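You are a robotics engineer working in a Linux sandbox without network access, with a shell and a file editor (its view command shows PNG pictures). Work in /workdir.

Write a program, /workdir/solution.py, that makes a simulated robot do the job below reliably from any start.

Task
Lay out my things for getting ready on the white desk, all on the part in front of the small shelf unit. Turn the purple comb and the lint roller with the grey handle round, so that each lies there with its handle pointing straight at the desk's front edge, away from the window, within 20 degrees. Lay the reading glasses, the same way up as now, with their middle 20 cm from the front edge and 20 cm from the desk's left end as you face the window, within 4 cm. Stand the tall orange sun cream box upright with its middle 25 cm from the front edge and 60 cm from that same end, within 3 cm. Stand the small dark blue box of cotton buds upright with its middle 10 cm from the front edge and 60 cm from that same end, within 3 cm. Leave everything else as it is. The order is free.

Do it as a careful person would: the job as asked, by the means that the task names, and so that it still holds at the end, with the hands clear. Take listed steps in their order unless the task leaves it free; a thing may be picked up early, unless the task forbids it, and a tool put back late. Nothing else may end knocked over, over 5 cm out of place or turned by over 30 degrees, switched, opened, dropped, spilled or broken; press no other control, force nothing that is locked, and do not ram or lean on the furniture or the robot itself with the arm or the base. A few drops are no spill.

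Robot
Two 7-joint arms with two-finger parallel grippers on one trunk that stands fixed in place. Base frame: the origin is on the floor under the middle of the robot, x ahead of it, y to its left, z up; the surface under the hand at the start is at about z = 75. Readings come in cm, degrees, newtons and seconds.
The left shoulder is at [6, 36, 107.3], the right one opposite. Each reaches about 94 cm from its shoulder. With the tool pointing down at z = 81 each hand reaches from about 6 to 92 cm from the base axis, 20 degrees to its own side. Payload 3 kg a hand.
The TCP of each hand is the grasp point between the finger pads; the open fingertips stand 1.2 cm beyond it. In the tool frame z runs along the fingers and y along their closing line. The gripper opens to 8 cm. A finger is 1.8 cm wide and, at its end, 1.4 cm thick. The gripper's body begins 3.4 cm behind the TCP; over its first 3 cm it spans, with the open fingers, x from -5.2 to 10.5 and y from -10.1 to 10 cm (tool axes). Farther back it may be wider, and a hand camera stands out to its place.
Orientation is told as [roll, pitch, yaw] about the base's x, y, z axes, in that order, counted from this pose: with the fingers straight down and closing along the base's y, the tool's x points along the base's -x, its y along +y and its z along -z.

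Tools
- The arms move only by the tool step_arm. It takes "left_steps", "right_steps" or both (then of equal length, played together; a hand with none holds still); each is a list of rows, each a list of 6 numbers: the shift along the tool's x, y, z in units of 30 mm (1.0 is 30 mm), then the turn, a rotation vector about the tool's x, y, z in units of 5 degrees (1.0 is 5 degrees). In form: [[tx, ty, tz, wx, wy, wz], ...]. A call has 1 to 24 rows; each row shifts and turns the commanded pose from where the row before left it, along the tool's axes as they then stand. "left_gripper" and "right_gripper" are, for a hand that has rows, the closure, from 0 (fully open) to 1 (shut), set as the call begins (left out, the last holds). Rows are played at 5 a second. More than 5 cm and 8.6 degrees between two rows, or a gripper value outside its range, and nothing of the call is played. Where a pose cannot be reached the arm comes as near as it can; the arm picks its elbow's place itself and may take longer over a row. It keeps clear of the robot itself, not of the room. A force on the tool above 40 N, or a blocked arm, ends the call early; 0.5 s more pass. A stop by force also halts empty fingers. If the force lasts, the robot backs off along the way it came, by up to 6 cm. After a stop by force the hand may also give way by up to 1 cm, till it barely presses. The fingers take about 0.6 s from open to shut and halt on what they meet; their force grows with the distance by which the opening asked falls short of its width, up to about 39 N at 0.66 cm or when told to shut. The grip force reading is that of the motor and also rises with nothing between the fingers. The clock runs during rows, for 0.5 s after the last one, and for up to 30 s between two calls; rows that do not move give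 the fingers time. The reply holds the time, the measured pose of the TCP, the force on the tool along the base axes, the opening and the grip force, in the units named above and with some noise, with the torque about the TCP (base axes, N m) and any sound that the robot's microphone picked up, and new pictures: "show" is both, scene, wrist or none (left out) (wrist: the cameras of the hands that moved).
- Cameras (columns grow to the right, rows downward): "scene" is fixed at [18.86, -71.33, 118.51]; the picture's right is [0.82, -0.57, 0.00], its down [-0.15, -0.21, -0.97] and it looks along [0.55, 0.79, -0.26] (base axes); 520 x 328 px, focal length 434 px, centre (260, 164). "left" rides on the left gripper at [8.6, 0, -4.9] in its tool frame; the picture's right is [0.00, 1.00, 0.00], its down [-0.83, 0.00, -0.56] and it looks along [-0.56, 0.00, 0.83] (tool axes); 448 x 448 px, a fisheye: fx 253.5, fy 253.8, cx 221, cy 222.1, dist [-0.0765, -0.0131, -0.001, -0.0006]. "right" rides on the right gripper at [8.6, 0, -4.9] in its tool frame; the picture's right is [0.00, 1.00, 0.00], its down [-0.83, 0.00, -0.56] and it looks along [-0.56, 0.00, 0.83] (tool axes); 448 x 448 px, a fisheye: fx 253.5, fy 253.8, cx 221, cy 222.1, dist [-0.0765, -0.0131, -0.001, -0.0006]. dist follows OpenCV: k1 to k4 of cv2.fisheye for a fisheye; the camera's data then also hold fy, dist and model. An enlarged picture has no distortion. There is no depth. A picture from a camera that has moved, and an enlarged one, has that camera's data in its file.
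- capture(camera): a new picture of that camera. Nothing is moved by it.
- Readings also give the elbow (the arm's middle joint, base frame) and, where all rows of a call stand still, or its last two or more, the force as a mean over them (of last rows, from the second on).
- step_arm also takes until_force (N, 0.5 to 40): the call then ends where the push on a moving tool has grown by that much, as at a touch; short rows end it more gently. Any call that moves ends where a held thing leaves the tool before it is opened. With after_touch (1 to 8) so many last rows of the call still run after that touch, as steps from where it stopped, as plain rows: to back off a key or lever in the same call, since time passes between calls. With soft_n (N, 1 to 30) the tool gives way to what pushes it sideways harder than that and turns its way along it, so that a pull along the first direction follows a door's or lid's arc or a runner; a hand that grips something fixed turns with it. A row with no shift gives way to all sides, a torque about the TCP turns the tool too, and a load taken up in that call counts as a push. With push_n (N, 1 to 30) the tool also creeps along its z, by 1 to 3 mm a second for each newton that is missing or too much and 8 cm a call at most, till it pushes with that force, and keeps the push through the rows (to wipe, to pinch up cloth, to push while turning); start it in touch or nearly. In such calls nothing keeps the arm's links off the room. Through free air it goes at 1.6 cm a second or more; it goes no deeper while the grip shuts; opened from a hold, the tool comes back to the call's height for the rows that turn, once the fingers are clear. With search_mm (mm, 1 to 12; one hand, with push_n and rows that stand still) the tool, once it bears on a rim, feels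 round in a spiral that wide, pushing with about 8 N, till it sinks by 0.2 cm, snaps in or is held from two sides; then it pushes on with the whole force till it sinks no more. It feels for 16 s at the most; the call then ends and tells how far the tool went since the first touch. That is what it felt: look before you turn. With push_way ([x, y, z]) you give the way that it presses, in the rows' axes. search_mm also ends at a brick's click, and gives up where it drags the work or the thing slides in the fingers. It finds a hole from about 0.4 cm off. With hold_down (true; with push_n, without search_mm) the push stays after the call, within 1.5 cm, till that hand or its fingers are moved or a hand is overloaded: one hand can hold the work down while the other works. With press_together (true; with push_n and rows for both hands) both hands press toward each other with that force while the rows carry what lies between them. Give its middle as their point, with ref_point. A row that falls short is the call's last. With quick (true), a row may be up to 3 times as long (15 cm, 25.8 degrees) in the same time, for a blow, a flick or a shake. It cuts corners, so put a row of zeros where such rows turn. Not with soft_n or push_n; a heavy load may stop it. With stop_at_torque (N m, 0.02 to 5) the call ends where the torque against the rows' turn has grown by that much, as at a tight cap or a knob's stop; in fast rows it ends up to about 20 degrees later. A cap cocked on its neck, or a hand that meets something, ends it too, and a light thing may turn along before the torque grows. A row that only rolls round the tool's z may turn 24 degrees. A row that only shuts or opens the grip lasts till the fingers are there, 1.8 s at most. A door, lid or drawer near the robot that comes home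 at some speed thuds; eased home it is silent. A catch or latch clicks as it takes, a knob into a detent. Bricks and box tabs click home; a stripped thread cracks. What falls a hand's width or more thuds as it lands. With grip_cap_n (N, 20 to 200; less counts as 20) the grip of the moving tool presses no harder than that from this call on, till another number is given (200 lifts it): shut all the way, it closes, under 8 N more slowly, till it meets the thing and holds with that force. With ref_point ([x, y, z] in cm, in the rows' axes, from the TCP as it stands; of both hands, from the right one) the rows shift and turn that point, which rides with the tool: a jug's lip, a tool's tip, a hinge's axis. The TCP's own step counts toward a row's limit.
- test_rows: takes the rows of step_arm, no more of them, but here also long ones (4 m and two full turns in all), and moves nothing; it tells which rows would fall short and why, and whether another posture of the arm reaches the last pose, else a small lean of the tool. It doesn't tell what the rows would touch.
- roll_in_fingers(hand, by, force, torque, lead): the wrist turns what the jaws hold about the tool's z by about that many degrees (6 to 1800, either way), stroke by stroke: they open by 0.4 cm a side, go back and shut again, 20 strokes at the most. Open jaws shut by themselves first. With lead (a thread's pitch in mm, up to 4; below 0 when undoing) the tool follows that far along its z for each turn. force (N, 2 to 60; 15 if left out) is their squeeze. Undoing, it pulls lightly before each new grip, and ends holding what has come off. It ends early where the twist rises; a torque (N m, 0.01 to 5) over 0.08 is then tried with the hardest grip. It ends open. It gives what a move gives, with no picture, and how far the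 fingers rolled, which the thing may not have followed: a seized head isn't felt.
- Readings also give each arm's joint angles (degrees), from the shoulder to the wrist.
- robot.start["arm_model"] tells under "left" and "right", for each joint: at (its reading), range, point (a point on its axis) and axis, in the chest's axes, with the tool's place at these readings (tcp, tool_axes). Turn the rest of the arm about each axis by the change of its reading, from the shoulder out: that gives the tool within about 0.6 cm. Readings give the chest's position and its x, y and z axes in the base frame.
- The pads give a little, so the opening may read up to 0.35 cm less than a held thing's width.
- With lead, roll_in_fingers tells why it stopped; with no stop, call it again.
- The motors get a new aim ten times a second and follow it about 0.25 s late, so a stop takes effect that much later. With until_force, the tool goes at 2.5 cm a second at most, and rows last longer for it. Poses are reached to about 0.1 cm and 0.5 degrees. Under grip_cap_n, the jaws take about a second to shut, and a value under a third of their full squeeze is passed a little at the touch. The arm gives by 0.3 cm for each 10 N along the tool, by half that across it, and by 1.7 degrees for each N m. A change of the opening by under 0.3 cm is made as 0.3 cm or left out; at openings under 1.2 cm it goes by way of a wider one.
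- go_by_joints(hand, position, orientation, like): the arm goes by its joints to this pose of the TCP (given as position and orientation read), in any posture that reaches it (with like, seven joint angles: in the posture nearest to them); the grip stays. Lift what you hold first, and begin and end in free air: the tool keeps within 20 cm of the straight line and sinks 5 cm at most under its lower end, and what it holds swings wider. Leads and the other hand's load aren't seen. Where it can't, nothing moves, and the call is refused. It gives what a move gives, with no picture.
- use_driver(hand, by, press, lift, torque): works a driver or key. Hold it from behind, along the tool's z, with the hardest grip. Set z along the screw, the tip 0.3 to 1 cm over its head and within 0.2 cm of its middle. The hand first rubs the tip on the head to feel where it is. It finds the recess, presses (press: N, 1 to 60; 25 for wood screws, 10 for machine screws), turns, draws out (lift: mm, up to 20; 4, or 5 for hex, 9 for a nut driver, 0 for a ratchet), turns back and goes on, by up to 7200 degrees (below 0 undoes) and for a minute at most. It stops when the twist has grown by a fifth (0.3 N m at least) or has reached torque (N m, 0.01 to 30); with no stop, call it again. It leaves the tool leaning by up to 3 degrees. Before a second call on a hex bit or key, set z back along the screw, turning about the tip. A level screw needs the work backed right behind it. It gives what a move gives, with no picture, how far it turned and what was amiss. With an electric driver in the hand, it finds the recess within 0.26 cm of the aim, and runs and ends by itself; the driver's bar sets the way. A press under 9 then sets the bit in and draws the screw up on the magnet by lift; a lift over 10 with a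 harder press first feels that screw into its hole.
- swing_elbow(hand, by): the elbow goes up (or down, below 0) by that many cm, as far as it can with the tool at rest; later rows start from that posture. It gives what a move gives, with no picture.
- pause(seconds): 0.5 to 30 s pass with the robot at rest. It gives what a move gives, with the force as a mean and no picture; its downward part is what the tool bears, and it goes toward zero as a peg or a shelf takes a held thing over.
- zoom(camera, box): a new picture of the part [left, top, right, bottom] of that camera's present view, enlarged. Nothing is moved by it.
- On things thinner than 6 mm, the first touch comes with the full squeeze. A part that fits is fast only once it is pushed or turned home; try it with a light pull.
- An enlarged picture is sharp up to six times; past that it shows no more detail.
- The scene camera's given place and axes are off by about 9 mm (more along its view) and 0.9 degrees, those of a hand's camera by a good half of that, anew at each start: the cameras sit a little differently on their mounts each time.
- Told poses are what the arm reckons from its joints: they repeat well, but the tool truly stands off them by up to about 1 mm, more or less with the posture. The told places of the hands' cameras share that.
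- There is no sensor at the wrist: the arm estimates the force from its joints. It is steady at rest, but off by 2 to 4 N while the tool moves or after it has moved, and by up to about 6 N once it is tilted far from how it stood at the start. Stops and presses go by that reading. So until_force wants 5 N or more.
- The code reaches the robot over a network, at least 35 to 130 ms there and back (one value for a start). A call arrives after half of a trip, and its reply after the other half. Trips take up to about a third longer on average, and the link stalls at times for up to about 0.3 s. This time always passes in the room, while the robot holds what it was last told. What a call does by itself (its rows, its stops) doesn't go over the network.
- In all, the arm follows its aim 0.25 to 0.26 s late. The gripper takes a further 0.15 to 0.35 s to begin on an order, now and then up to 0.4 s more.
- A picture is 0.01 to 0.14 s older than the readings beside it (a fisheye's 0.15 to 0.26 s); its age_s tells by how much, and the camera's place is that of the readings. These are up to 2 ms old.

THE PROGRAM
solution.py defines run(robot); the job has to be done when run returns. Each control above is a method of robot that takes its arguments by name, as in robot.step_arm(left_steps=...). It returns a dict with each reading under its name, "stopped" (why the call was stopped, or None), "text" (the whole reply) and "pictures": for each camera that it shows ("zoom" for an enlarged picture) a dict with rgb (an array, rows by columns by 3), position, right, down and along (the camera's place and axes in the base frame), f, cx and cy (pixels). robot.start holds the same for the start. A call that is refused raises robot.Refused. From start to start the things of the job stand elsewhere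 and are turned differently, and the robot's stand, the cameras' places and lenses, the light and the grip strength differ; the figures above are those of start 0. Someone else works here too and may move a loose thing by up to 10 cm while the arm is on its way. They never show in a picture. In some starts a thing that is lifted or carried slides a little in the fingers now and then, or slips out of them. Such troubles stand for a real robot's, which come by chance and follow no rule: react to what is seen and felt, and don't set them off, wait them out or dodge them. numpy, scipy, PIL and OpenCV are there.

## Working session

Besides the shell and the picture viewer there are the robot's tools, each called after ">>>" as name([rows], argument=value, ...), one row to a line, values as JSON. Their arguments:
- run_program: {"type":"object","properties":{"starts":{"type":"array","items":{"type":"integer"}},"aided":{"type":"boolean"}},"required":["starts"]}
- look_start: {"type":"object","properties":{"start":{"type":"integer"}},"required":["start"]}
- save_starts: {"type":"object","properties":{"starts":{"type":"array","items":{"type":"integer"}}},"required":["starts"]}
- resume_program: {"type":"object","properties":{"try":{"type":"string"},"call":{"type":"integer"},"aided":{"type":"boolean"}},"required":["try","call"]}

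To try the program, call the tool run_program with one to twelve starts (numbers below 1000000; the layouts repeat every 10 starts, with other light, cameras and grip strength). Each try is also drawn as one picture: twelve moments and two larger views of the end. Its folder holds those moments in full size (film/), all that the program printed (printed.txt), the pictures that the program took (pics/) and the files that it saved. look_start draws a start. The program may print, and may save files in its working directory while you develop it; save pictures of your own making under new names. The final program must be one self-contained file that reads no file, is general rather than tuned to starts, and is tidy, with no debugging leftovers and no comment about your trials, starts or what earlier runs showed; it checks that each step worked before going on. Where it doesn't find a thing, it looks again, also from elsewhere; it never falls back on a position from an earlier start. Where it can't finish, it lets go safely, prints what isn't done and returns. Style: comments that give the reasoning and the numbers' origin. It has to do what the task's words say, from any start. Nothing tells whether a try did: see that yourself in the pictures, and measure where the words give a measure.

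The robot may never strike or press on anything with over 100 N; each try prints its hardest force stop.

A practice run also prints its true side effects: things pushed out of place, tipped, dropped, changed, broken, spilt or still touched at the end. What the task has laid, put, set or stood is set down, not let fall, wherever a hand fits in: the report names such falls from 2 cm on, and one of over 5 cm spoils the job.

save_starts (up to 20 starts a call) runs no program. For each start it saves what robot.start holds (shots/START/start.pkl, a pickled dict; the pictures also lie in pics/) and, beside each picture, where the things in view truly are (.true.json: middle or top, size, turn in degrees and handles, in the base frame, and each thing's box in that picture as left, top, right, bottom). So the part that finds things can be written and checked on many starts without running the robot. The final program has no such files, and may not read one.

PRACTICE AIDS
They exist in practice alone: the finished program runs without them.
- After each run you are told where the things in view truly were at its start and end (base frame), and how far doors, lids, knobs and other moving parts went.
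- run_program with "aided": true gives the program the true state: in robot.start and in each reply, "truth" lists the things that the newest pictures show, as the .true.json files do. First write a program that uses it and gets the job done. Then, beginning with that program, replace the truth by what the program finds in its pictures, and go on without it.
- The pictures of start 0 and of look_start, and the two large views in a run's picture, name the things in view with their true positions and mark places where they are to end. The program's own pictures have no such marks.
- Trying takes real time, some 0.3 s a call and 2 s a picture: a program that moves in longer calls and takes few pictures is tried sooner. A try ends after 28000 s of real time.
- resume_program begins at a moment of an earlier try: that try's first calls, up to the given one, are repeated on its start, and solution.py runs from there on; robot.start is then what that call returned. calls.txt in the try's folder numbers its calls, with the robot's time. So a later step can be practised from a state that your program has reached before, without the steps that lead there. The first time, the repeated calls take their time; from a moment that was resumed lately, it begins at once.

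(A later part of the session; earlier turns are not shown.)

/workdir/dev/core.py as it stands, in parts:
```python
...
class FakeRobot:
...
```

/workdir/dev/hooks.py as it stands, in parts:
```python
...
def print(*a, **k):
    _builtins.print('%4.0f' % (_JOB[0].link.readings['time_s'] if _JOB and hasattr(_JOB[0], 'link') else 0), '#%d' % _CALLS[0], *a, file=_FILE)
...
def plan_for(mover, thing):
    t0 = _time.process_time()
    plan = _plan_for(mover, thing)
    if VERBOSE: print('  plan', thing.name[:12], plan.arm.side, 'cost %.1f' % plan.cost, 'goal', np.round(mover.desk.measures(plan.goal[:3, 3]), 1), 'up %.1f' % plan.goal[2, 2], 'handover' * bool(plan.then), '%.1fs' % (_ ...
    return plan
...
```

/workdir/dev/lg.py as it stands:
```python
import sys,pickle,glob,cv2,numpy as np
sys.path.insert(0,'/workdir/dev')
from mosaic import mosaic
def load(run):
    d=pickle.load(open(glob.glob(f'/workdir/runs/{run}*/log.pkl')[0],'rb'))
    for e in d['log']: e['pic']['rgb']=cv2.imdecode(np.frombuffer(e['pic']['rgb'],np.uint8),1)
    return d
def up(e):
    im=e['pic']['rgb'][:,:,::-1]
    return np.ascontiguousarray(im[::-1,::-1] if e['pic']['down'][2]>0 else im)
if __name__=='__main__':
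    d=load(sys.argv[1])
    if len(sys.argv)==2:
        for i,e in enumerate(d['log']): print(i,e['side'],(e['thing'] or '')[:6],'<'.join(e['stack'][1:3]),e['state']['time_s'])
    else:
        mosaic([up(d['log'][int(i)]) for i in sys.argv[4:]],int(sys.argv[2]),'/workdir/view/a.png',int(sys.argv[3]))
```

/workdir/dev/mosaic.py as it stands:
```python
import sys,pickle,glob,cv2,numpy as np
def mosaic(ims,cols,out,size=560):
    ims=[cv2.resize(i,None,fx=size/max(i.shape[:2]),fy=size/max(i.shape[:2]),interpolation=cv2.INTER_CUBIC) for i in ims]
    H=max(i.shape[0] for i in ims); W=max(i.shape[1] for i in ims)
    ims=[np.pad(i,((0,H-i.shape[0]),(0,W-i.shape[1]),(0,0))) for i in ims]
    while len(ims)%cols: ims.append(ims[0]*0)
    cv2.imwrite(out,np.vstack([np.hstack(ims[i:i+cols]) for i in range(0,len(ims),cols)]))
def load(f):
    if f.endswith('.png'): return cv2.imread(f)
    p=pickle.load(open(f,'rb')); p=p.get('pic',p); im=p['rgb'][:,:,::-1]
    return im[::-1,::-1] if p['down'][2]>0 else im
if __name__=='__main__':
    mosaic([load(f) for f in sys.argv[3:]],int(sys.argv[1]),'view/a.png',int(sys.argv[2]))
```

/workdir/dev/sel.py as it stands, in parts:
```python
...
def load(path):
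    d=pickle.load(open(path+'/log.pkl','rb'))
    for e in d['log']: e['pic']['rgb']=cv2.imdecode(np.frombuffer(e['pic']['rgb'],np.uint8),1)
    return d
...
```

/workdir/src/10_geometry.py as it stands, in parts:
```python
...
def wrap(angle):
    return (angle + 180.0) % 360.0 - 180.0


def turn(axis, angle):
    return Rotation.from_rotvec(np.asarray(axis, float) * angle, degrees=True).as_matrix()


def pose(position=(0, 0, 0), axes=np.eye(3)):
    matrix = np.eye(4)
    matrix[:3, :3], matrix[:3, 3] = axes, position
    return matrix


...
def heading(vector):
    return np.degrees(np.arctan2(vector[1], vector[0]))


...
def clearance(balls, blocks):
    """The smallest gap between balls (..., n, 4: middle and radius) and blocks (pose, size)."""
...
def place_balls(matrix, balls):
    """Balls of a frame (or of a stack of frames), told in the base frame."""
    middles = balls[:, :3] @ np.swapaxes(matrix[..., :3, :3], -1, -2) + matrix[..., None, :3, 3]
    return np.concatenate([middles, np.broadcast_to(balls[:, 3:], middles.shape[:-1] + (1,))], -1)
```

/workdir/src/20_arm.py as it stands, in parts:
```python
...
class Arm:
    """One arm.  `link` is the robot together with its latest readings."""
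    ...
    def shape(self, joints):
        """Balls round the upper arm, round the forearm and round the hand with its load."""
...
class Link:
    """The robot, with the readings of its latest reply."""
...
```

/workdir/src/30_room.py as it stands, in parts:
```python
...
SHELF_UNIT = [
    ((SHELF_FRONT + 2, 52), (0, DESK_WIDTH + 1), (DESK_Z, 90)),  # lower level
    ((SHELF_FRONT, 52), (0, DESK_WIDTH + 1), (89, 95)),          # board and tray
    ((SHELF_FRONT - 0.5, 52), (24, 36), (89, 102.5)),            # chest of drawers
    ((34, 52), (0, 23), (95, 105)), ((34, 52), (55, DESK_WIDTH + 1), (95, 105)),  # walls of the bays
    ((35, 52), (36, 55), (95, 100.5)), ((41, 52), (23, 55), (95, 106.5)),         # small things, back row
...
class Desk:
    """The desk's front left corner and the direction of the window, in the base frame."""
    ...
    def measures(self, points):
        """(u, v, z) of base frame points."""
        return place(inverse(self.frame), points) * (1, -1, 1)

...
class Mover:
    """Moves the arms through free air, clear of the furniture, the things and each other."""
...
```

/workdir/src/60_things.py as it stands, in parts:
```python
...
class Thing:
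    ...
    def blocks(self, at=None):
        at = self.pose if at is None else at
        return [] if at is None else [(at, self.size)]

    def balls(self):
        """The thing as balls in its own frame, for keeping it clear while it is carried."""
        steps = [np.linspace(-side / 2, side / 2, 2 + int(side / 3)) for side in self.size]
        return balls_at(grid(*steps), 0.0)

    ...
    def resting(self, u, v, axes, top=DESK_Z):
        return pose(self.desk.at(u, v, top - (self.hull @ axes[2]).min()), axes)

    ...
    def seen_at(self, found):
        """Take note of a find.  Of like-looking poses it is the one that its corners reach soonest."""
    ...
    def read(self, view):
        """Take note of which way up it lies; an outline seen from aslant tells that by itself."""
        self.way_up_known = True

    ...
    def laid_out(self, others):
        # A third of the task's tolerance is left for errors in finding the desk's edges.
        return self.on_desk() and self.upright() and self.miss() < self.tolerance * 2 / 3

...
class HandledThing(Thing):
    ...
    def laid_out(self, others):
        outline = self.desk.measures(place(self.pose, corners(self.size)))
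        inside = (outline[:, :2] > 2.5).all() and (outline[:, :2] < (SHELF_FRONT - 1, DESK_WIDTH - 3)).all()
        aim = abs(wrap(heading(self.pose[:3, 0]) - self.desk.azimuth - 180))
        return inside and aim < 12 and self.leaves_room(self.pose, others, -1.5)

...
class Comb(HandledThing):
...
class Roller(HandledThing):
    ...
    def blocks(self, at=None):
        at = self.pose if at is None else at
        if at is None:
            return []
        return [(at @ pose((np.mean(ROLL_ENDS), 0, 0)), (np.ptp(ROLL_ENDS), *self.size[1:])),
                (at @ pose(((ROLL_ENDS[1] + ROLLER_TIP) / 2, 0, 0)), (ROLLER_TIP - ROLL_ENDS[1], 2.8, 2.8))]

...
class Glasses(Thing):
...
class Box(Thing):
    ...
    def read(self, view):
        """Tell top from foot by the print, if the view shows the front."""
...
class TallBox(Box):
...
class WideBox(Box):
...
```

```bash
cd /workdir && cat dev/core.py dev/sel.py dev/show.py; ls runs/016_start50 runs/016_start50/pics | head -80; cat src/50_vision.py
```

```text
import sys,glob
sys.path.insert(0,'/workdir/dev')
exec(''.join(open(f).read() for f in sorted(glob.glob('/workdir/src/[0-9]*.py'))))
from sel import load, runs, up
from mosaic import mosaic
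np.set_printoptions(precision=2, suppress=True, linewidth=200)
class FakeRobot:
    def __init__(s,start): s.start=start
def view_of(d,e,error=None):
    link=Link(FakeRobot(d['start'])); link.readings=e['state']
    arm=Arm(link,e['side']); arm.camera_shift=error
    v=View(e['pic'],arm); v.arm=arm
    return v
def truth_of(e,name):
    name={'blue box of cotton buds':'blue cotton bud box'}.get(name,name)
    return next((t for t in e['truth'] or [] if t['name']==name),None)
def true_pose(e,name):
    t=truth_of(e,name)
    return None if t is None else pose(t['centre'],turn(Z,t['yaw']+180*(name=='lint roller')))
def true_desk(d):
    for tr in [d['start'].get('truth')]+[e['truth'] for e in d['log']]:
        for t in tr or []:
            if t['name']=='window desk top':
                a=t['yaw']+90
                return Desk(np.array(t['top'])-turn(Z,a)@[16.7,-39,0],a)
def draw(v,pts,col=(0,0,255),im=None,k=2):
    im=cv2.resize(v.rgb[:,:,::-1],None,fx=k,fy=k,interpolation=cv2.INTER_CUBIC) if im is None else im
    for p in v.project(pts).reshape(-1,2): cv2.circle(im,tuple((((p+0.5)*k-0.5)*8).round().astype(int).clip(-99999,99999).tolist()),10,col,-1,cv2.LINE_AA,3)
    return im
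def start_views(st):
    d=dict(start=st); vs=[]
    for side in ('left','right'):
        e=dict(pic=st['pictures'][side],side=side,state=st)
        r,s=camera_shift(view_of(d,e)); vs.append(view_of(d,e,s)); vs[-1].r=r; vs[-1].s=s
    return vs
def calibrated(d):
    vs=start_views(d['start']); d['shift']=dict(left=vs[0].s,right=vs[1].s)
    return lambda e: view_of(d,e,d['shift'][e['side']])
import sys,glob,pickle,cv2,numpy as np
sys.path.insert(0,'/workdir/dev')
from mosaic import mosaic
from lg import up
def load(path):
    d=pickle.load(open(path+'/log.pkl','rb'))
    for e in d['log']: e['pic']['rgb']=cv2.imdecode(np.frombuffer(e['pic']['rgb'],np.uint8),1)
    return d
def runs(pat): return [p for q in pat.split(',') for p in sorted(glob.glob(f'/workdir/runs/{q}*')) if glob.glob(p+'/log.pkl')]
if __name__=='__main__':
    ims=[]
    for p in runs(sys.argv[1]):
        d=load(p)
        es=[e for e in d['log'] if eval(sys.argv[4],dict(e=e,s=e['stack'],t=e['thing'] or ''))]
        if len(sys.argv)>5: es=[es[int(i)] for i in sys.argv[5].split(',') if int(i)<len(es)]
        ims+=[up(e) for e in es]
    print(len(ims)); mosaic(ims,int(sys.argv[2]),'/workdir/view/a.png',int(sys.argv[3]))
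# show.py RUNS thing "expr" cols size : pictures with the true outline (green) and a fresh fit (red)
exec(open('/workdir/dev/core.py').read())
MAKE=dict(roller=Roller,comb=Comb,glasses=Glasses,blue=WideBox,orange=TallBox)
def outline(th):
    if isinstance(th,Glasses): return GLASSES_WIRES[0]
    if isinstance(th,Comb): return COMB_OUTLINE[0]
    if isinstance(th,Roller): return np.vstack([grid(np.arange(-11,11.1,1),(0,),(0,)),grid((-11,-1),(-2.5,2.5),(0,))])
    return th.edges[0]
def last_truth(d,i,name):
    for e in d['log'][i::-1]+d['log'][i:]:
        T=true_pose(e,name)
        if T is not None: return T
if __name__=='__main__':
    ims=[]
    for p in runs(sys.argv[1]):
        d=load(p); V=calibrated(d); desk=true_desk(d)
        for i,e in enumerate(d['log']):
            if not eval(sys.argv[3],dict(e=e,s=e['stack'],t=e['thing'] or '',i=i)): continue
            th=MAKE[sys.argv[2]](desk); v=V(e); T=last_truth(d,i,th.name); th.pose=T
            f=th.find([v]); im=draw(v,place(T,outline(th)),(0,255,0))
            if f is not None: im=draw(v,place(f,outline(th)),(0,0,255),im)
            r=th.rate([v]); txt='%s #%d true %.2f fit %s'%(p[-2:],i,r(T[None],0.15)[0],None if f is None else '%.2f'%r(f[None],0.15)[0])
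            cv2.putText(im,txt,(10,30),0,1,(0,255,255),2); ims.append(im)
    print(len(ims)); mosaic(ims,int(sys.argv[4]),'/workdir/view/a.png',int(sys.argv[5]))
runs/016_start50:
calls.txt
dev.txt
film
film.png
log.pkl
pics
printed.txt
solution.py

runs/016_start50/pics:
000_left.json
000_left.png
000_right.json
000_right.png
000_scene.json
000_scene.png
004_left.json
004_left.png
009_left.json
009_left.png
013_left.json
013_left.png
030_left.json
030_left.png
037_left.json
037_left.png
040_left.json
040_left.png
057_left.json
057_left.png
060_zoom.json
060_zoom.png
065_left.json
065_left.png
068_left.json
068_left.png
088_left.json
088_left.png
096_left.json
096_left.png
102_left.json
102_left.png
118_left.json
118_left.png
120_zoom.json
120_zoom.png
125_zoom.json
125_zoom.png
132_left.json
132_left.png
147_left.json
147_left.png
151_left.json
151_left.png
154_zoom.json
154_zoom.png
160_left.json
160_left.png
164_left.json
164_left.png
177_left.json
177_left.png
180_zoom.json
180_zoom.png
183_zoom.json
183_zoom.png
186_left.json
186_left.png
188_zoom.json
188_zoom.png
195_zoom.json
195_zoom.png
198_left.json
198_left.png
208_left.json
208_left.png
217_zoom.json
217_zoom.png
221_left.json
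# ----------------------------------------------------------------------------
# Fitting shapes to pictures.  A shape is judged by what its edges separate, not
# by absolute colours, so that light, shadows and colour cast matter little.
# Functions here take stacks of poses (n, 4, 4) and judge them all at once.
# ----------------------------------------------------------------------------

def edges_along(line, step):
    """Points about `step` apart on a polyline, and its direction at each."""
    line = np.asarray(line, float)
    points, tangents = [], []
    for first, second in zip(line, line[1:]):
        count = max(1, round(np.linalg.norm(second - first) / step))
        points += [first + (i + 0.5) / count * (second - first) for i in range(count)]
        tangents += [unit(second - first)] * count
    return np.array([points, tangents])


def eye_in(view, poses):
    """The camera's place in each pose's frame: (n, 1, 3)."""
    return (view.origin - poses[:, None, :3, 3]) @ poses[:, :3, :3]


def probe(view, cue, poses, edges, gap, parts=(1, -1)):
    """A cue's values beside edge points, at these parts of `gap` to the left, and what is in sight."""
    spin = np.swapaxes(poses[:, :3, :3], 1, 2)
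    points = edges[0] @ spin + poses[:, None, :3, 3]
    sight = view.origin - points
    pixel = np.linalg.norm(sight, axis=-1, keepdims=True) / view.focal[0]
    aside = unit(np.cross(sight, edges[1] @ spin)) * np.maximum(gap, 1.2 * pixel)
    left, right = view.project(points + aside), view.project(points - aside)
    seen = lookup(view.free, left, cv2.INTER_NEAREST) & lookup(view.free, right, cv2.INTER_NEAREST)
    return *(lookup(view.cue(cue), right + (1 + part) / 2 * (left - right)) for part in parts), seen


def evidence(values, seen, weights=1.0):
    """Per pose: the weighted sum of the values in sight, the weight in sight, and the whole weight."""
    weights = np.broadcast_to(weights, seen.shape)
    return np.array([(values * seen * weights).sum(1), (seen * weights).sum(1), weights.sum(1)])


def rating(pieces, doubt=0.0):
    """The mean of the evidence in sight, from 0 to 1.

    What is hidden counts against it by the part `doubt`, and fully beyond 40 % of the whole.
    """
    total, seen, whole = sum(pieces)
    seen = np.maximum(seen, 0.6 * whole + 1e-6)
    return total / (seen + doubt * (whole - seen))


def nudged(start, changes, axes=np.eye(3)):
    """Poses shifted along and turned about the axes through their own middle, by changes (n, 6)."""
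    poses = np.tile(start, (len(changes), 1, 1))
    poses[:, :3, 3] += changes[:, :3] @ axes.T
    poses[:, :3, :3] = Rotation.from_rotvec(changes[:, 3:] @ axes.T, degrees=True).as_matrix() @ start[:3, :3]
    return poses


def refine(rate, start, spread, gaps, axes=np.eye(3), rounds=4):
    """The best pose near `start` and its rating, by drawing ever closer round the best draws.

    `spread` is how far it may be off along and about the axes; `gaps` go from coarse to fine.
    """
    rng = np.random.default_rng(3)
    spread = np.asarray(spread, float)
    middle, scatter = np.zeros(6), np.diag(spread ** 2)
    for gap in np.repeat(gaps, rounds):
        draws = rng.multivariate_normal(middle, scatter, 130, method="eigh")
        best = draws[np.argsort(-rate(nudged(start, draws, axes), gap))[:13]]
        scatter = 0.7 * (best - middle).T @ (best - middle) / len(best) + 0.3 * scatter
        middle = best.mean(0)
    found = nudged(start, middle[None], axes)
    return rate(found, gaps[-1])[0], found[0]


def best_seeds(rate, seeds, gap, count, distance=2.0, angle=20.0):
    """The best few of many poses, no two of them alike."""
    ratings = np.concatenate([rate(seeds[i:i + 2000], gap) for i in range(0, len(seeds), 2000)])
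    kept = []
    for seed in seeds[np.argsort(-ratings)[:400]]:
        if all(farness(seed, other, distance, angle) > 1 for other in kept):
            kept.append(seed)
            if len(kept) == count:
                break
    return kept


def spread_over(places, axes, swings):
    """Poses at all the places, with the axes turned about the vertical by all the swings."""
    poses = np.tile(np.eye(4), (len(places), len(swings), 1, 1))
    poses[..., :3, 3] = np.asarray(places)[:, None]
    poses[..., :3, :3] = [turn(Z, swing) @ axes for swing in swings]
    return poses.reshape(-1, 4, 4)


def camera_shift(view):
    """How far the camera truly sits from its told place (tool axes), and how sure that is.

    The fingers are where the readings say, so any offset in the picture is the
    camera's.  The lines are those on a finger's face toward the camera, measured
    in enlarged pictures: y from the pad's surface outward, and z.
    """
    lines = [([(0.95, 1.1), (0.95, -0.3)], True),                    # white shell against the dark pad
             ([(1.45, -0.25), (1.45, 1.1)], False), ([(1.4, 1.2), (0.1, 1.2)], False),  # outline of the tip
             ([(0.05, -0.35), (0.8, -0.35)], False), ([(0, -0.3), (0, 0.35)], False),   # back and face of the pad
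             ([(0.9, -0.45), (1.7, -1.8)], False), ([(2.45, -1.7), (1.65, -0.45)], False)]  # the slanting link
    edges, signs = [], []
    for side, (line, signed) in itertools.product((1, -1), lines):
        edges.append(edges_along([(FINGER_WIDTH / 2, side * (view.opening / 2 + y), z) for y, z in line], 0.25))
        signs += [side * signed] * edges[-1].shape[1]
    edges, signs = np.concatenate(edges, 1), np.array(signs)

    def rate(poses, gap):
        left, right, _ = probe(view, "lightness", poses, edges, gap)
        step = np.where(signs, signs * (left - right), np.abs(left - right))
        return np.average(np.tanh(step / 0.25), axis=1, weights=1 + 2 * np.abs(signs))

    # The mount is off by some 0.5 cm across the view and twice that along it.
    sight = view.frame[:3, :3]
    shifts = grid(np.arange(-1.5, 1.6, 0.2), np.arange(-1.5, 1.6, 0.2), np.arange(-2.7, 2.8, 0.3))
    seeds = nudged(view.tool, np.hstack([shifts, 0 * shifts]), sight)
    rated, seen = max((refine(rate, seed, (0.1, 0.1, 0.25, 0, 0, 0), (0.14, 0.08, 0.05), sight)
                       for seed in best_seeds(rate, seeds, 0.16, 4, 0.5)), key=lambda fit: fit[0])
    return rated, (view.tool[:3, 3] - seen[:3, 3]) @ view.tool[:3, :3]


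EDGE_SHOWING = (0.4, -0.2, 0)  # the white of the top goes on a little round its edges


def find_desk(views):
    """The desk from its outline, white against the floor, and the ratings of that outline's four parts.

    They are the left end, the front edge and the side table's two edges; it takes them all
    to tell the desk's corner from the side table's.  In the desk's frame x is u and y is -v.
    """
    lines = [[(24, 0, 0), (2, 0, 0)], [(0, -2, 0), (0, 2 - DESK_WIDTH, 0)],
             [(-2, -DESK_WIDTH, 0), (2 - SIDE_TABLE, -DESK_WIDTH, 0)],
             [(-SIDE_TABLE, -DESK_WIDTH - 3, 0), (-SIDE_TABLE, -DESK_WIDTH - 30, 0)]]
    middle = pose((0, -DESK_WIDTH / 2, 0))  # turning about the front edge's middle decouples turn and shift
    parts = [edges_along(place(inverse(middle), line), step) for line, step in zip(lines, (2, 4, 2.5, 5))]

    def rating_of(edges, poses, gap):
        """The mean over a part's points; one that no view shows counts as nothing."""
        left, right, seen = np.swapaxes([probe(view, "lightness", poses, edges, gap) for view in views], 0, 1)
        return ((np.tanh((left - right) / 0.3) * seen).sum(0) / np.maximum(1, seen.sum(0))).mean(1)

    def ratings(poses, gap):
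        return np.array([rating_of(edges, poses, gap) for edges in parts])

    def rate(poses, gap):
        return np.average(ratings(poses, gap), 0, weights=(2, 4, 2, 1))

    places = grid(np.arange(20, 80, 2.5), np.arange(-70, 70, 2.5), (DESK_Z,))  # anywhere within reach
    seeds = best_seeds(rate, spread_over(places, np.eye(3), np.arange(-75, 76, 5)), 2.0, 6, 6, 12)
    found = max((refine(rate, seed, (1.5, 1.5, 0, 0, 0, 2.5), (1.5, 0.7, 0.3)) for seed in seeds),
                key=lambda fit: fit[0])[1]
    corner = found @ inverse(middle) @ pose(EDGE_SHOWING)
    return Desk(corner[:3, 3], heading(corner[:3, 0])), ratings(found[None], 0.6)[:, 0]
```

```bash
cd /workdir && cd runs/016_start50/pics && ls | tail -32 | grep png | tr '\n' ' '; cd /workdir; python3 dev/sel.py 016_start50 4 400 "t.startswith('blue') or t.startswith('oran')"
```

```text
233_zoom.png 236_left.png 238_zoom.png 240_zoom.png 242_zoom.png 244_zoom.png 247_left.png 250_zoom.png 252_zoom.png 254_zoom.png 256_zoom.png 259_left.png 261_zoom.png 263_zoom.png 265_zoom.png 267_zoom.png 22
```

View /workdir/view/a.png

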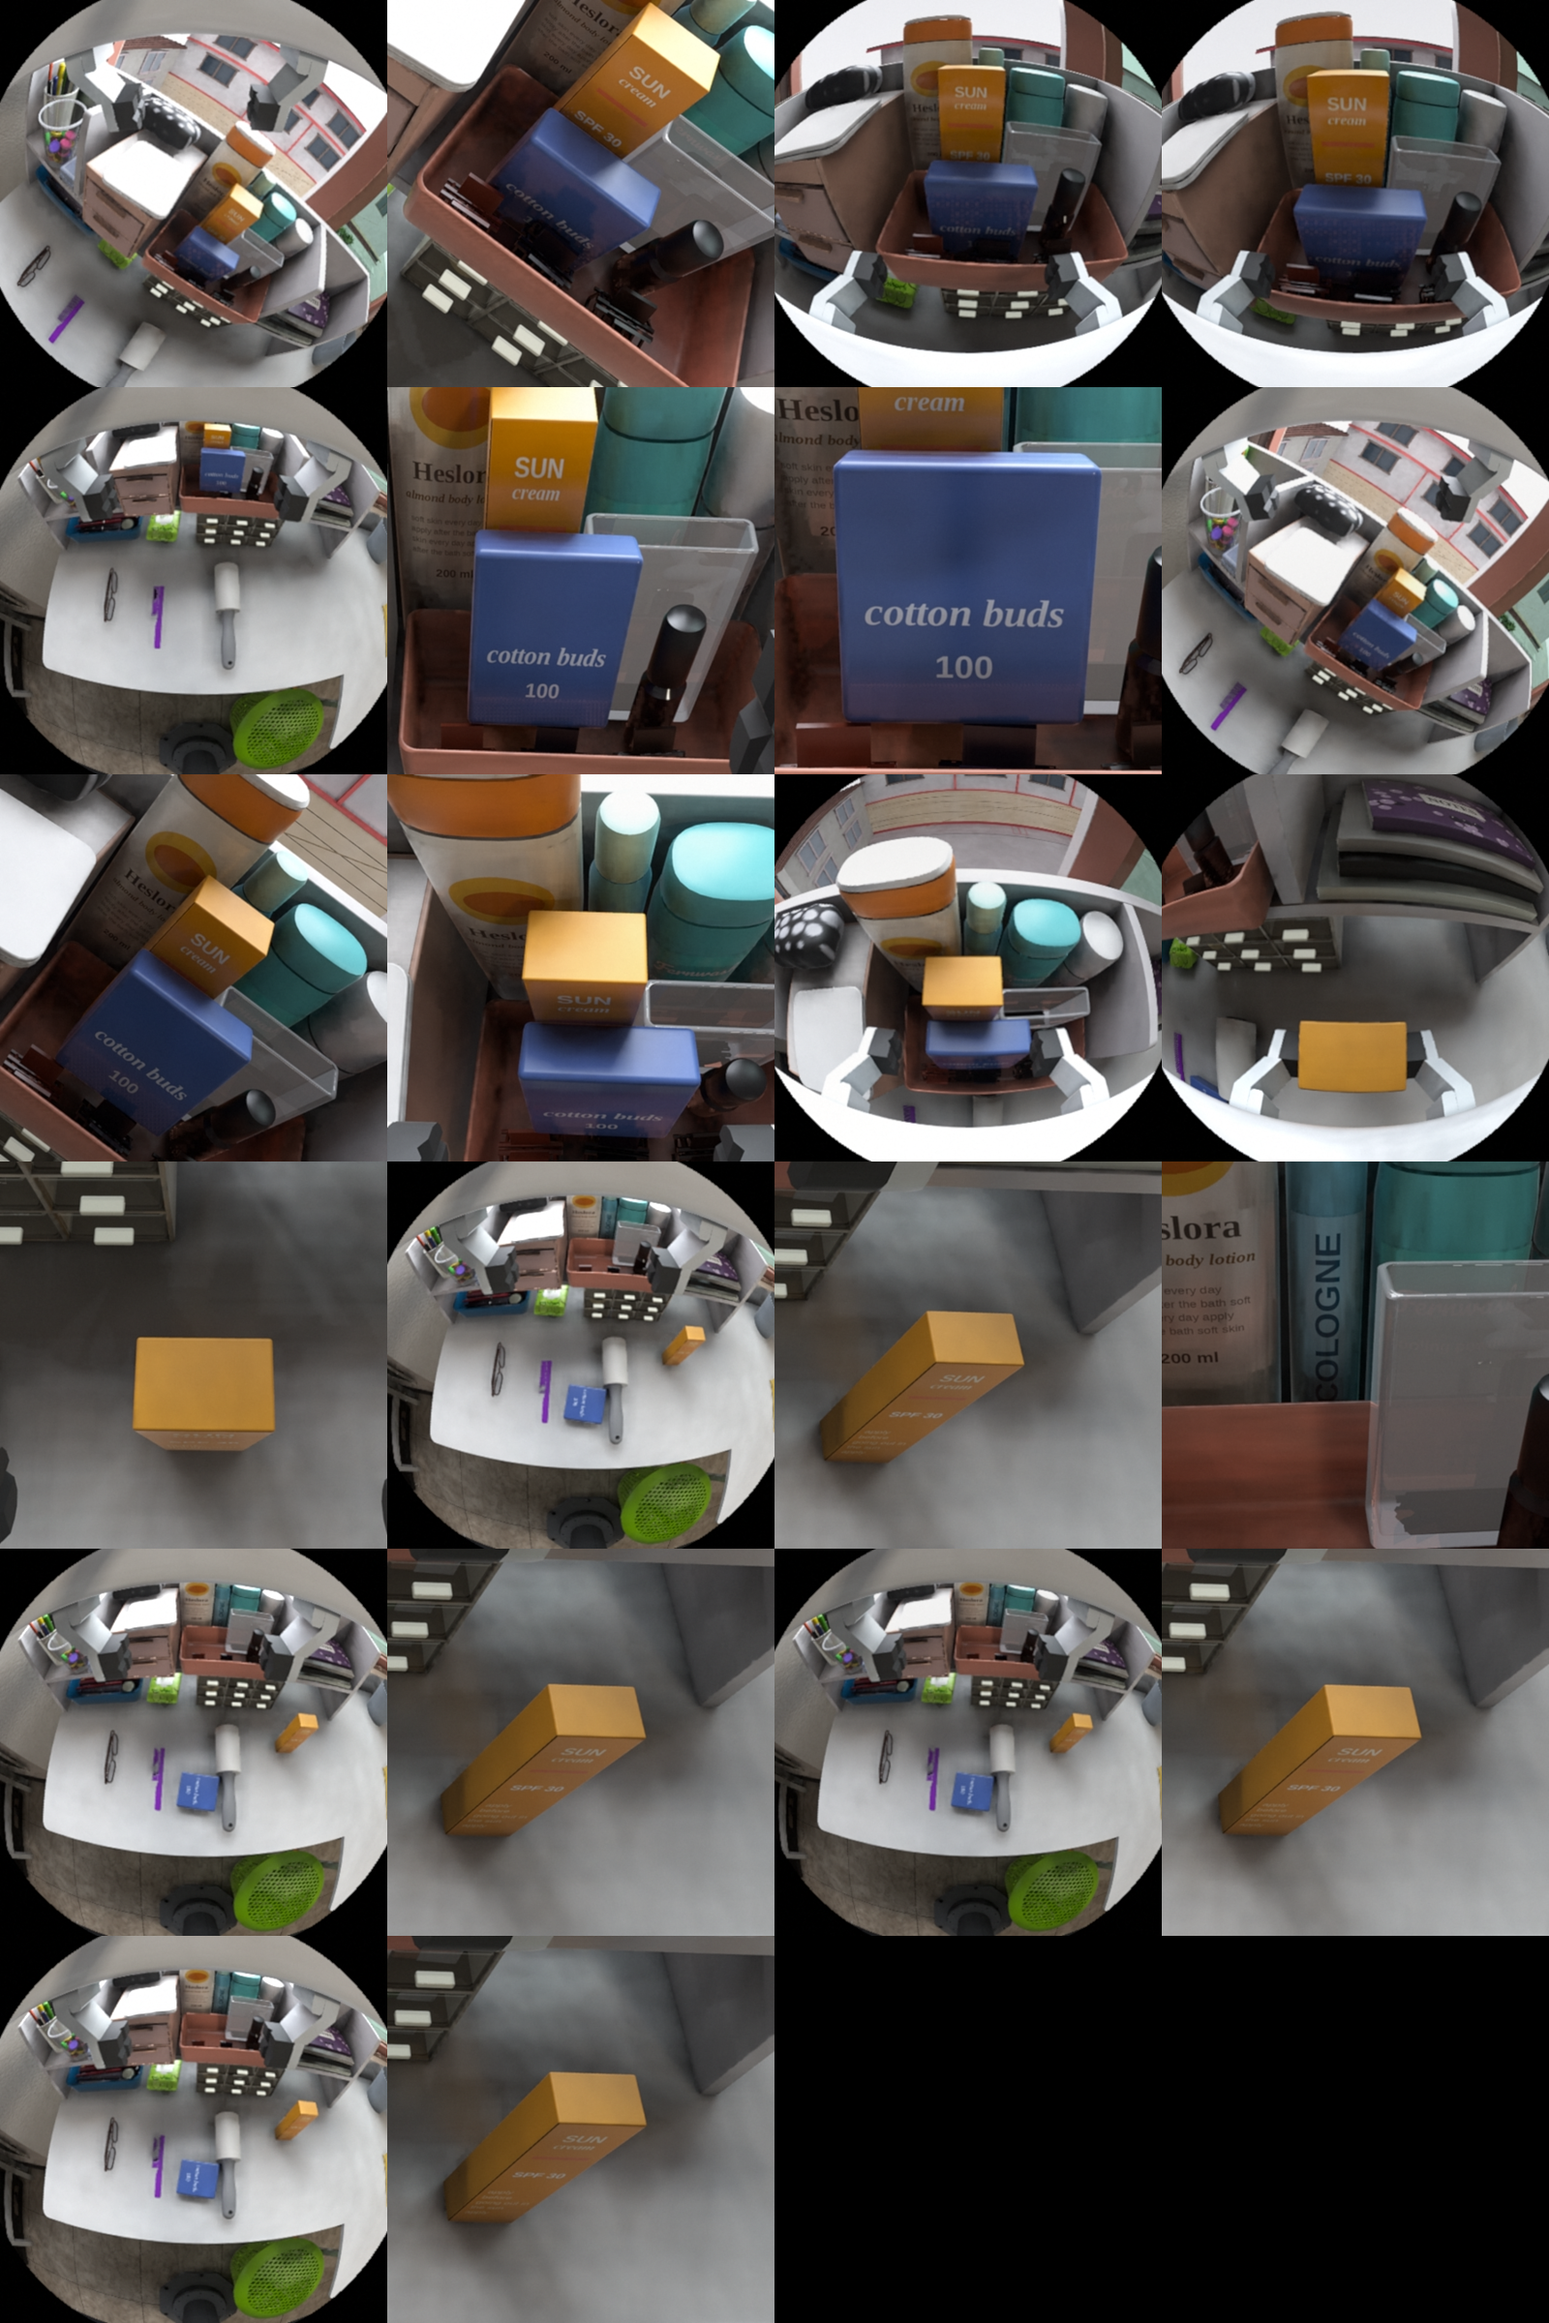

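```bash
cd /workdir && for d in runs/01[2346]_start*; do grep -h -A3 "left the tool" $d/dev.txt | grep -v "fell short\|^--\|plan\|find" | cut -c1-130 | sed "s|^|${d: -2} |"; done; python3 - <<'E'
import json,glob,numpy as np
exec(open('/workdir/dev/core.py').read())
import pickle
for s in range(10):
    st=pickle.load(open(f'/workdir/shots/{s}/start.pkl','rb'))
    tr={}
    for f in glob.glob(f'/workdir/shots/{s}/pics/*.true.json'):
        j=json.load(open(f)); j=j if isinstance(j,list) else j.get('things',j)
        for t in j: tr[t['name']]=t
    t=tr['window desk top']; a=t['yaw']+90
    desk=Desk(np.array(t['top'])-turn(Z,a)@[16.7,-39,0],a)
    print(s,'corner',desk.frame[:2,3],a,*[(n[:4],desk.measures(np.array(tr[n]['centre']))[:2].round(0).tolist(),wrap(tr[n]['yaw']-a)) for n in ('lint roller','purple comb') if n in tr])
E
```

```text
12   71 #41    [stop] step_arm stopped in row 5 (left hand): the held thing left the tool
12   71 #41    [held] purple comb [ 2.25 -0.52  4.13] tilt 0 opening 0.35
12  118 #68    [held] purple comb [ 2.38 -0.44  1.11] tilt 1 opening 1.22
12  169 #97    [stop] step_arm stopped in row 5 (left hand): the held thing left the tool
12  169 #97    [truth] reading glasses [27.8 25.9 75.8] yaw -7.0 tilt 101 moved 31.7
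27  149 #97    [stop] go_by_joints stopped (left hand): the held thing left the tool
27  149 #97    [held] blue cotton bud box [-5.74  1.47  2.68] tilt 0 opening 2.46
27  149 #97 blue box of cotton buds: the left arm was stopped: stopped (left hand): the held thing left the tool; the commanded pose 
27  151 #98    [held] blue cotton bud box [-4.68  1.51  2.68] tilt 0 opening 0.0
27  152 #99    [held] blue cotton bud box [-4.67  3.19  2.8 ] tilt 0 opening 7.94
44   77 #43    [stop] go_by_joints stopped (left hand): the held thing left the tool
44   77 #43    [held] purple comb [ 2.25 -0.6   4.11] tilt 0 opening 0.0
44   77 #43 purple comb: the left arm was stopped: stopped (left hand): the held thing left the tool; the commanded pose is now the m
44  118 #68    [truth] purple comb [16.  30.2 75.2] yaw -164.0 tilt 0 moved 0.2
44  120 #69    [held] purple comb [ 2.2  -0.4   1.16] tilt 1 opening 1.22
46   31 #16    [stop] go_by_joints stopped (right hand): the held thing left the tool
46   31 #16    [held] lint roller [ 1.33 -0.46  3.44] tilt 18 opening 0.0
46   31 #16 lint roller: the right arm was stopped: stopped (right hand): the held thing left the tool; the commanded pose is now the
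46   35 #18    [held] lint roller [ 1.37 -0.47  8.45] tilt 18 opening 0.0
46   72 #39    [truth] lint roller [15.8 45.3 77.6] yaw -15.0 tilt 18 moved 0.2
46  193 #122    [stop] step_arm stopped in row 6 (left hand): the held thing left the tool
46  193 #122    [held] blue cotton bud box [-6.43 -0.13  1.65] tilt 0 opening 4.98
46  193 #122    [truth] black hair clip 9 [32.7 43.4 92.1] yaw -90.0 tilt 0 moved 0.3
46  193 #122    [truth] brown hair clip 8 [32.8 38.6 92.1] yaw -90.0 tilt 0 moved 0.3
46  244 #149    [held] blue cotton bud box [-2.83 -0.02  1.36] tilt 1 opening 7.16
50   64 #38    [stop] step_arm stopped in row 5 (left hand): the held thing left the tool
50   64 #38    [held] purple comb [ 2.07 -0.49  4.13] tilt 0 opening 0.0
50   99 #60    [held] purple comb [ 2.17 -0.44  1.11] tilt 0 opening 1.21
50  142 #86    [stop] step_arm stopped in row 6 (left hand): the held thing left the tool
50  142 #86    [truth] reading glasses [12.9 26.1 79.3] yaw -10.0 tilt 48 moved 34.3
50  143 #87    [truth] reading glasses [ 9.5 26.6 76.4] yaw -21.0 tilt 0 moved 4.5
50  186 #109    [truth] reading glasses [ 9.6 26.4 76.5] yaw -21.0 tilt 0 moved 0.2
50  225 #138    [stop] step_arm stopped in row 10 (left hand): the held thing left the tool
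50  225 #138    [truth] orange sun cream box [39.5 42.  97.6] yaw -90.0 tilt 3 moved 0.3
50  225 #138    [held] blue cotton bud box [-5.84  0.14  1.63] tilt 14 opening 6.07
50  229 #140    [held] blue cotton bud box [-5.8   0.2   6.57] tilt 14 opening 0.0
51   30 #16    [stop] go_by_joints stopped (left hand): the held thing left the tool
51   30 #16    [held] lint roller [1.83 0.25 3.49] tilt 3 opening 0.0
51   30 #16 lint roller: the left arm was stopped: stopped (left hand): the held thing left the tool; the commanded pose is now the m
51   34 #18    [held] lint roller [1.86 0.21 8.51] tilt 3 opening 0.0
51   63 #35    [truth] lint roller [15.8 44.7 77.5] yaw 153.0 tilt 3 moved 0.2
0 corner [51.8 44. ] 0.0 ('lint', [11.0, 50.0], 115.0) ('purp', [12.0, 32.0], -36.0)
1 corner [12.61 67.77] 45.0 ('lint', [15.0, 45.0], -180.0) ('purp', [14.0, 33.0], -141.0)
2 corner [51.8 39. ] 0.0 ('lint', [16.0, 42.0], -163.0) ('purp', [19.0, 32.0], -22.0)
3 corner [46.8 39. ] 0.0 ('lint', [10.0, 49.0], 28.0) ('purp', [11.0, 30.0], -85.0)
4 corner [51.8 44. ] 0.0 ('lint', [9.0, 42.0], -145.0) ('purp', [13.0, 31.0], 0.0)
5 corner [51.8 34. ] 0.0 ('lint', [18.0, 50.0], 122.0) ('purp', [14.0, 32.0], 25.0)
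6 corner [51.8 34. ] 0.0 ('lint', [11.0, 44.0], -147.0) ('purp', [10.0, 29.0], 32.0)
7 corner [46.8 39. ] 0.0 ('lint', [16.0, 43.0], -48.0) ('purp', [13.0, 31.0], 0.0)
8 corner [46.8 39. ] 0.0 ('lint', [15.0, 45.0], -180.0) ('purp', [9.0, 29.0], 154.0)
9 corner [46.8 34. ] 0.0 ('lint', [17.0, 46.0], -176.0) ('purp', [15.0, 32.0], 58.0)grep: runs/012_start0/dev.txt: No such file or directory
```

```bash
cd /workdir && rm -f dev/t[0-9].py dev/t1[0-9].py && cat > dev/plans.py <<'E'
# plans.py thing count [umin umax vmin vmax]: teleporting test of the planner from random lying poses
exec(open('/workdir/dev/core.py').read())
import pickle, json, time
def scene(s):
    st=pickle.load(open(f'/workdir/shots/{s}/start.pkl','rb')); tr={}
    for f in glob.glob(f'/workdir/shots/{s}/pics/*.true.json'):
        j=json.load(open(f)); j=j if isinstance(j,list) else j.get('things',j)
        for t in j: tr[t['name']]=t
    t=tr['window desk top']; a=t['yaw']+90
    desk=Desk(np.array(t['top'])-turn(Z,a)@[16.7,-39,0],a)
    link=Link(FakeRobot(st)); mover=Mover([Arm(link,x) for x in ('left','right')]); mover.desk=desk
    things=mover.things=[Roller(desk),Comb(desk),Glasses(desk),WideBox(desk),TallBox(desk)]
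    for th,(n,extra) in zip(things,(('lint roller',180),('purple comb',0))):
        th.seen_at(pose(tr[n]['centre'],turn(Z,tr[n]['yaw']+extra)))
    for th,(u,v,z,yaw) in zip(things[2:],((33.4,28.7,103.9,-60),(36.35,42.6,94.3,-90),(39.45,41.7,97.5,-90))):
        th.seen_at(pose(desk.at(u,v,z),turn(Z,a+yaw)))
    return mover
def short(mover,at): 
    m=mover.desk.measures(at[:3,3]); return '(%.0f,%.0f %s %.0f)'%(m[0],m[1],'xyz'[np.argmax(np.abs(at[2,:3]))]+'-+'[int(at[2,np.argmax(np.abs(at[2,:3]))]>0)],wrap(heading(at[:3,2] if abs(at[2,2])<0.9 else at[:3,0])-mover.desk.azimuth))
def settle(mover,th,limit=4):
    trail=[]
    for i in range(limit+1):
        others=[o for o in mover.things if o is not th]
        if th.laid_out(others): th.done=True; return True,trail
        if i==limit: break
        try: p=plan_for(mover,th)
        except NoWay: trail.append('NoWay'); break
        trail.append(p.arm.side[0]+'%.0f'%p.cost+'H'*bool(p.then)); p=p.then or p
        th.pose=th.last=p.goal; trail.append(short(mover,p.goal))
    return False,trail
if __name__=='__main__':
    k=dict(roller=0,comb=1,glasses=2,blue=3,orange=4)[sys.argv[1]]; n=int(sys.argv[2])
    u0,u1,v0,v1=map(float,sys.argv[3:7]) if len(sys.argv)>3 else (6,24,37,66)
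    rng=np.random.default_rng(0); tot=[]; 
    for s in range(10):
        mover=scene(s)
        for th in mover.things[:k]:
            ok,tr=settle(mover,th)
            if not ok or len(tr)>2: print('layout',s,th.name,ok,tr)
        th=mover.things[k]
        if n==0:
            t0=time.time(); ok,tr=settle(mover,th); print(s,ok,*tr,'%.1fs'%(time.time()-t0)); continue
        for i in range(n):
            while True:
                axes=th.restings[rng.integers(1,len(th.restings))] if rng.uniform()<0.9 else th.symmetries[rng.integers(len(th.symmetries))]
                if k>=3 and rng.uniform()<0.5: axes=th.restings[1]
                axes=turn(Z,rng.uniform(0,360))@axes@th.symmetries[rng.integers(len(th.symmetries))]
                at=th.resting(rng.uniform(u0,u1),rng.uniform(v0,v1),axes)
                if clearance(place_balls(at,th.balls()),[b for o in mover.things if o is not th for b in o.blocks()]+mover.desk.blocks(SHELF_UNIT))>0.1: break
            th.pose=th.last=at; th.done=False; t0=time.time(); ok,tr=settle(mover,th); dt=time.time()-t0
            tot.append((ok,len(tr)//2,dt))
            if not ok or len(tr)>4: print(s,ok,short(mover,at),*tr,'%.1fs'%dt,flush=True)
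    if tot: tot=np.array(tot); print('ok %.2f moves %.2f time %.1f max %.1f'%(*tot.mean(0),tot[:,2].max()))
E
(timeout 550 python3 dev/plans.py blue 3 > /tmp/b.txt 2>&1 & timeout 550 python3 dev/plans.py orange 3 > /tmp/o.txt 2>&1; wait); cat /tmp/b.txt /tmp/o.txt | cut -c1-150
```

```text
0 False (18,56 y- 135) NoWay 0.0s
1 False (10,55 y- 5) NoWay 0.0s
1 False (22,39 y- -49) NoWay 0.0s
2 False (11,56 y+ 119) NoWay 0.0s
2 True (17,64 y- -52) r3 (10,60 y- 38) r3 (10,60 y- 128) r3 (10,60 y- -142) r5 (10,60 z+ -135) 2.2s
3 False (16,60 z- 179) NoWay 0.8s
8 False (21,54 y- 83) NoWay 0.0s
9 False (11,59 z- -107) NoWay 0.9s
ok 0.77 moves 1.10 time 0.6 max 2.2
0 False (21,63 y- 96) NoWay 0.0s
0 False (18,56 y- 135) NoWay 0.0s
1 False (10,39 y+ 152) l7 (12,39 y+ 152) l7 (12,39 y+ 152) l7 (12,39 y+ 152) l7 (12,39 y+ 152) 1.2s
1 False (17,64 y- -97) NoWay 0.2s
1 False (17,66 y- 18) l9 (12,39 y- -27) l7 (12,39 y- -27) l7 (12,39 y- -27) l7 (12,39 y- -27) 0.7s
2 False (16,60 z- 179) NoWay 0.4s
2 False (24,65 y- -139) NoWay 0.0s
3 False (23,59 y- -105) NoWay 0.0s
3 False (22,41 y- 6) NoWay 0.0s
4 False (15,60 y- -104) NoWay 0.0s
4 False (15,66 y+ 21) NoWay 0.0s
4 False (21,65 y- 163) NoWay 0.0s
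5 False (15,59 y- 81) NoWay 0.0s
5 False (18,61 y+ 66) NoWay 0.0s
5 False (22,39 x+ 174) NoWay 0.0s
6 False (10,54 x+ -153) NoWay 0.0s
6 False (21,57 y- 78) NoWay 0.0s
7 False (13,55 y- 135) NoWay 0.0s
7 False (23,56 x+ -110) NoWay 0.0s
7 False (17,57 x+ -52) NoWay 0.0s
8 False (22,65 y- 80) NoWay 0.0s
8 False (11,54 y- -24) NoWay 0.0s
8 False (18,56 y- -50) NoWay 0.0s
9 False (18,54 y+ -34) NoWay 0.0s
9 False (22,59 x- 128) NoWay 0.0s
9 False (19,51 y- -2) NoWay 0.0s
ok 0.13 moves 0.43 time 0.2 max 1.2
```

```bash
cd /workdir && python3 - <<'E'
import json,glob
for f in sorted(glob.glob('/workdir/shots/0/pics/*.true.json')):
    j=json.load(open(f)); j=j if isinstance(j,list) else j.get('things',j)
    print(f,[t for t in j if 'desk' in t['name'] or 'shelf' in t['name']])
E
python3 -c "
import cv2
im=cv2.imread('/workdir/runs/017_start53/film.png'); print(im.shape)
h=im.shape[0]; cv2.imwrite('/workdir/view/a.png',im[int(h*0.55):])"
```

```text
/workdir/shots/0/pics/000_left.true.json [{'name': 'window desk top', 'top': [68.5, 5.0, 75.0], 'size': [74.0, 30.0], 'yaw': -90.0}]
/workdir/shots/0/pics/000_right.true.json [{'name': 'window desk top', 'top': [68.5, 5.0, 75.0], 'size': [74.0, 30.0], 'yaw': -90.0}]
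/workdir/shots/0/pics/000_scene.true.json [{'name': 'window desk top', 'top': [68.5, 5.0, 75.0], 'size': [74.0, 30.0], 'yaw': -90.0}]
(1000, 1280, 3)
```

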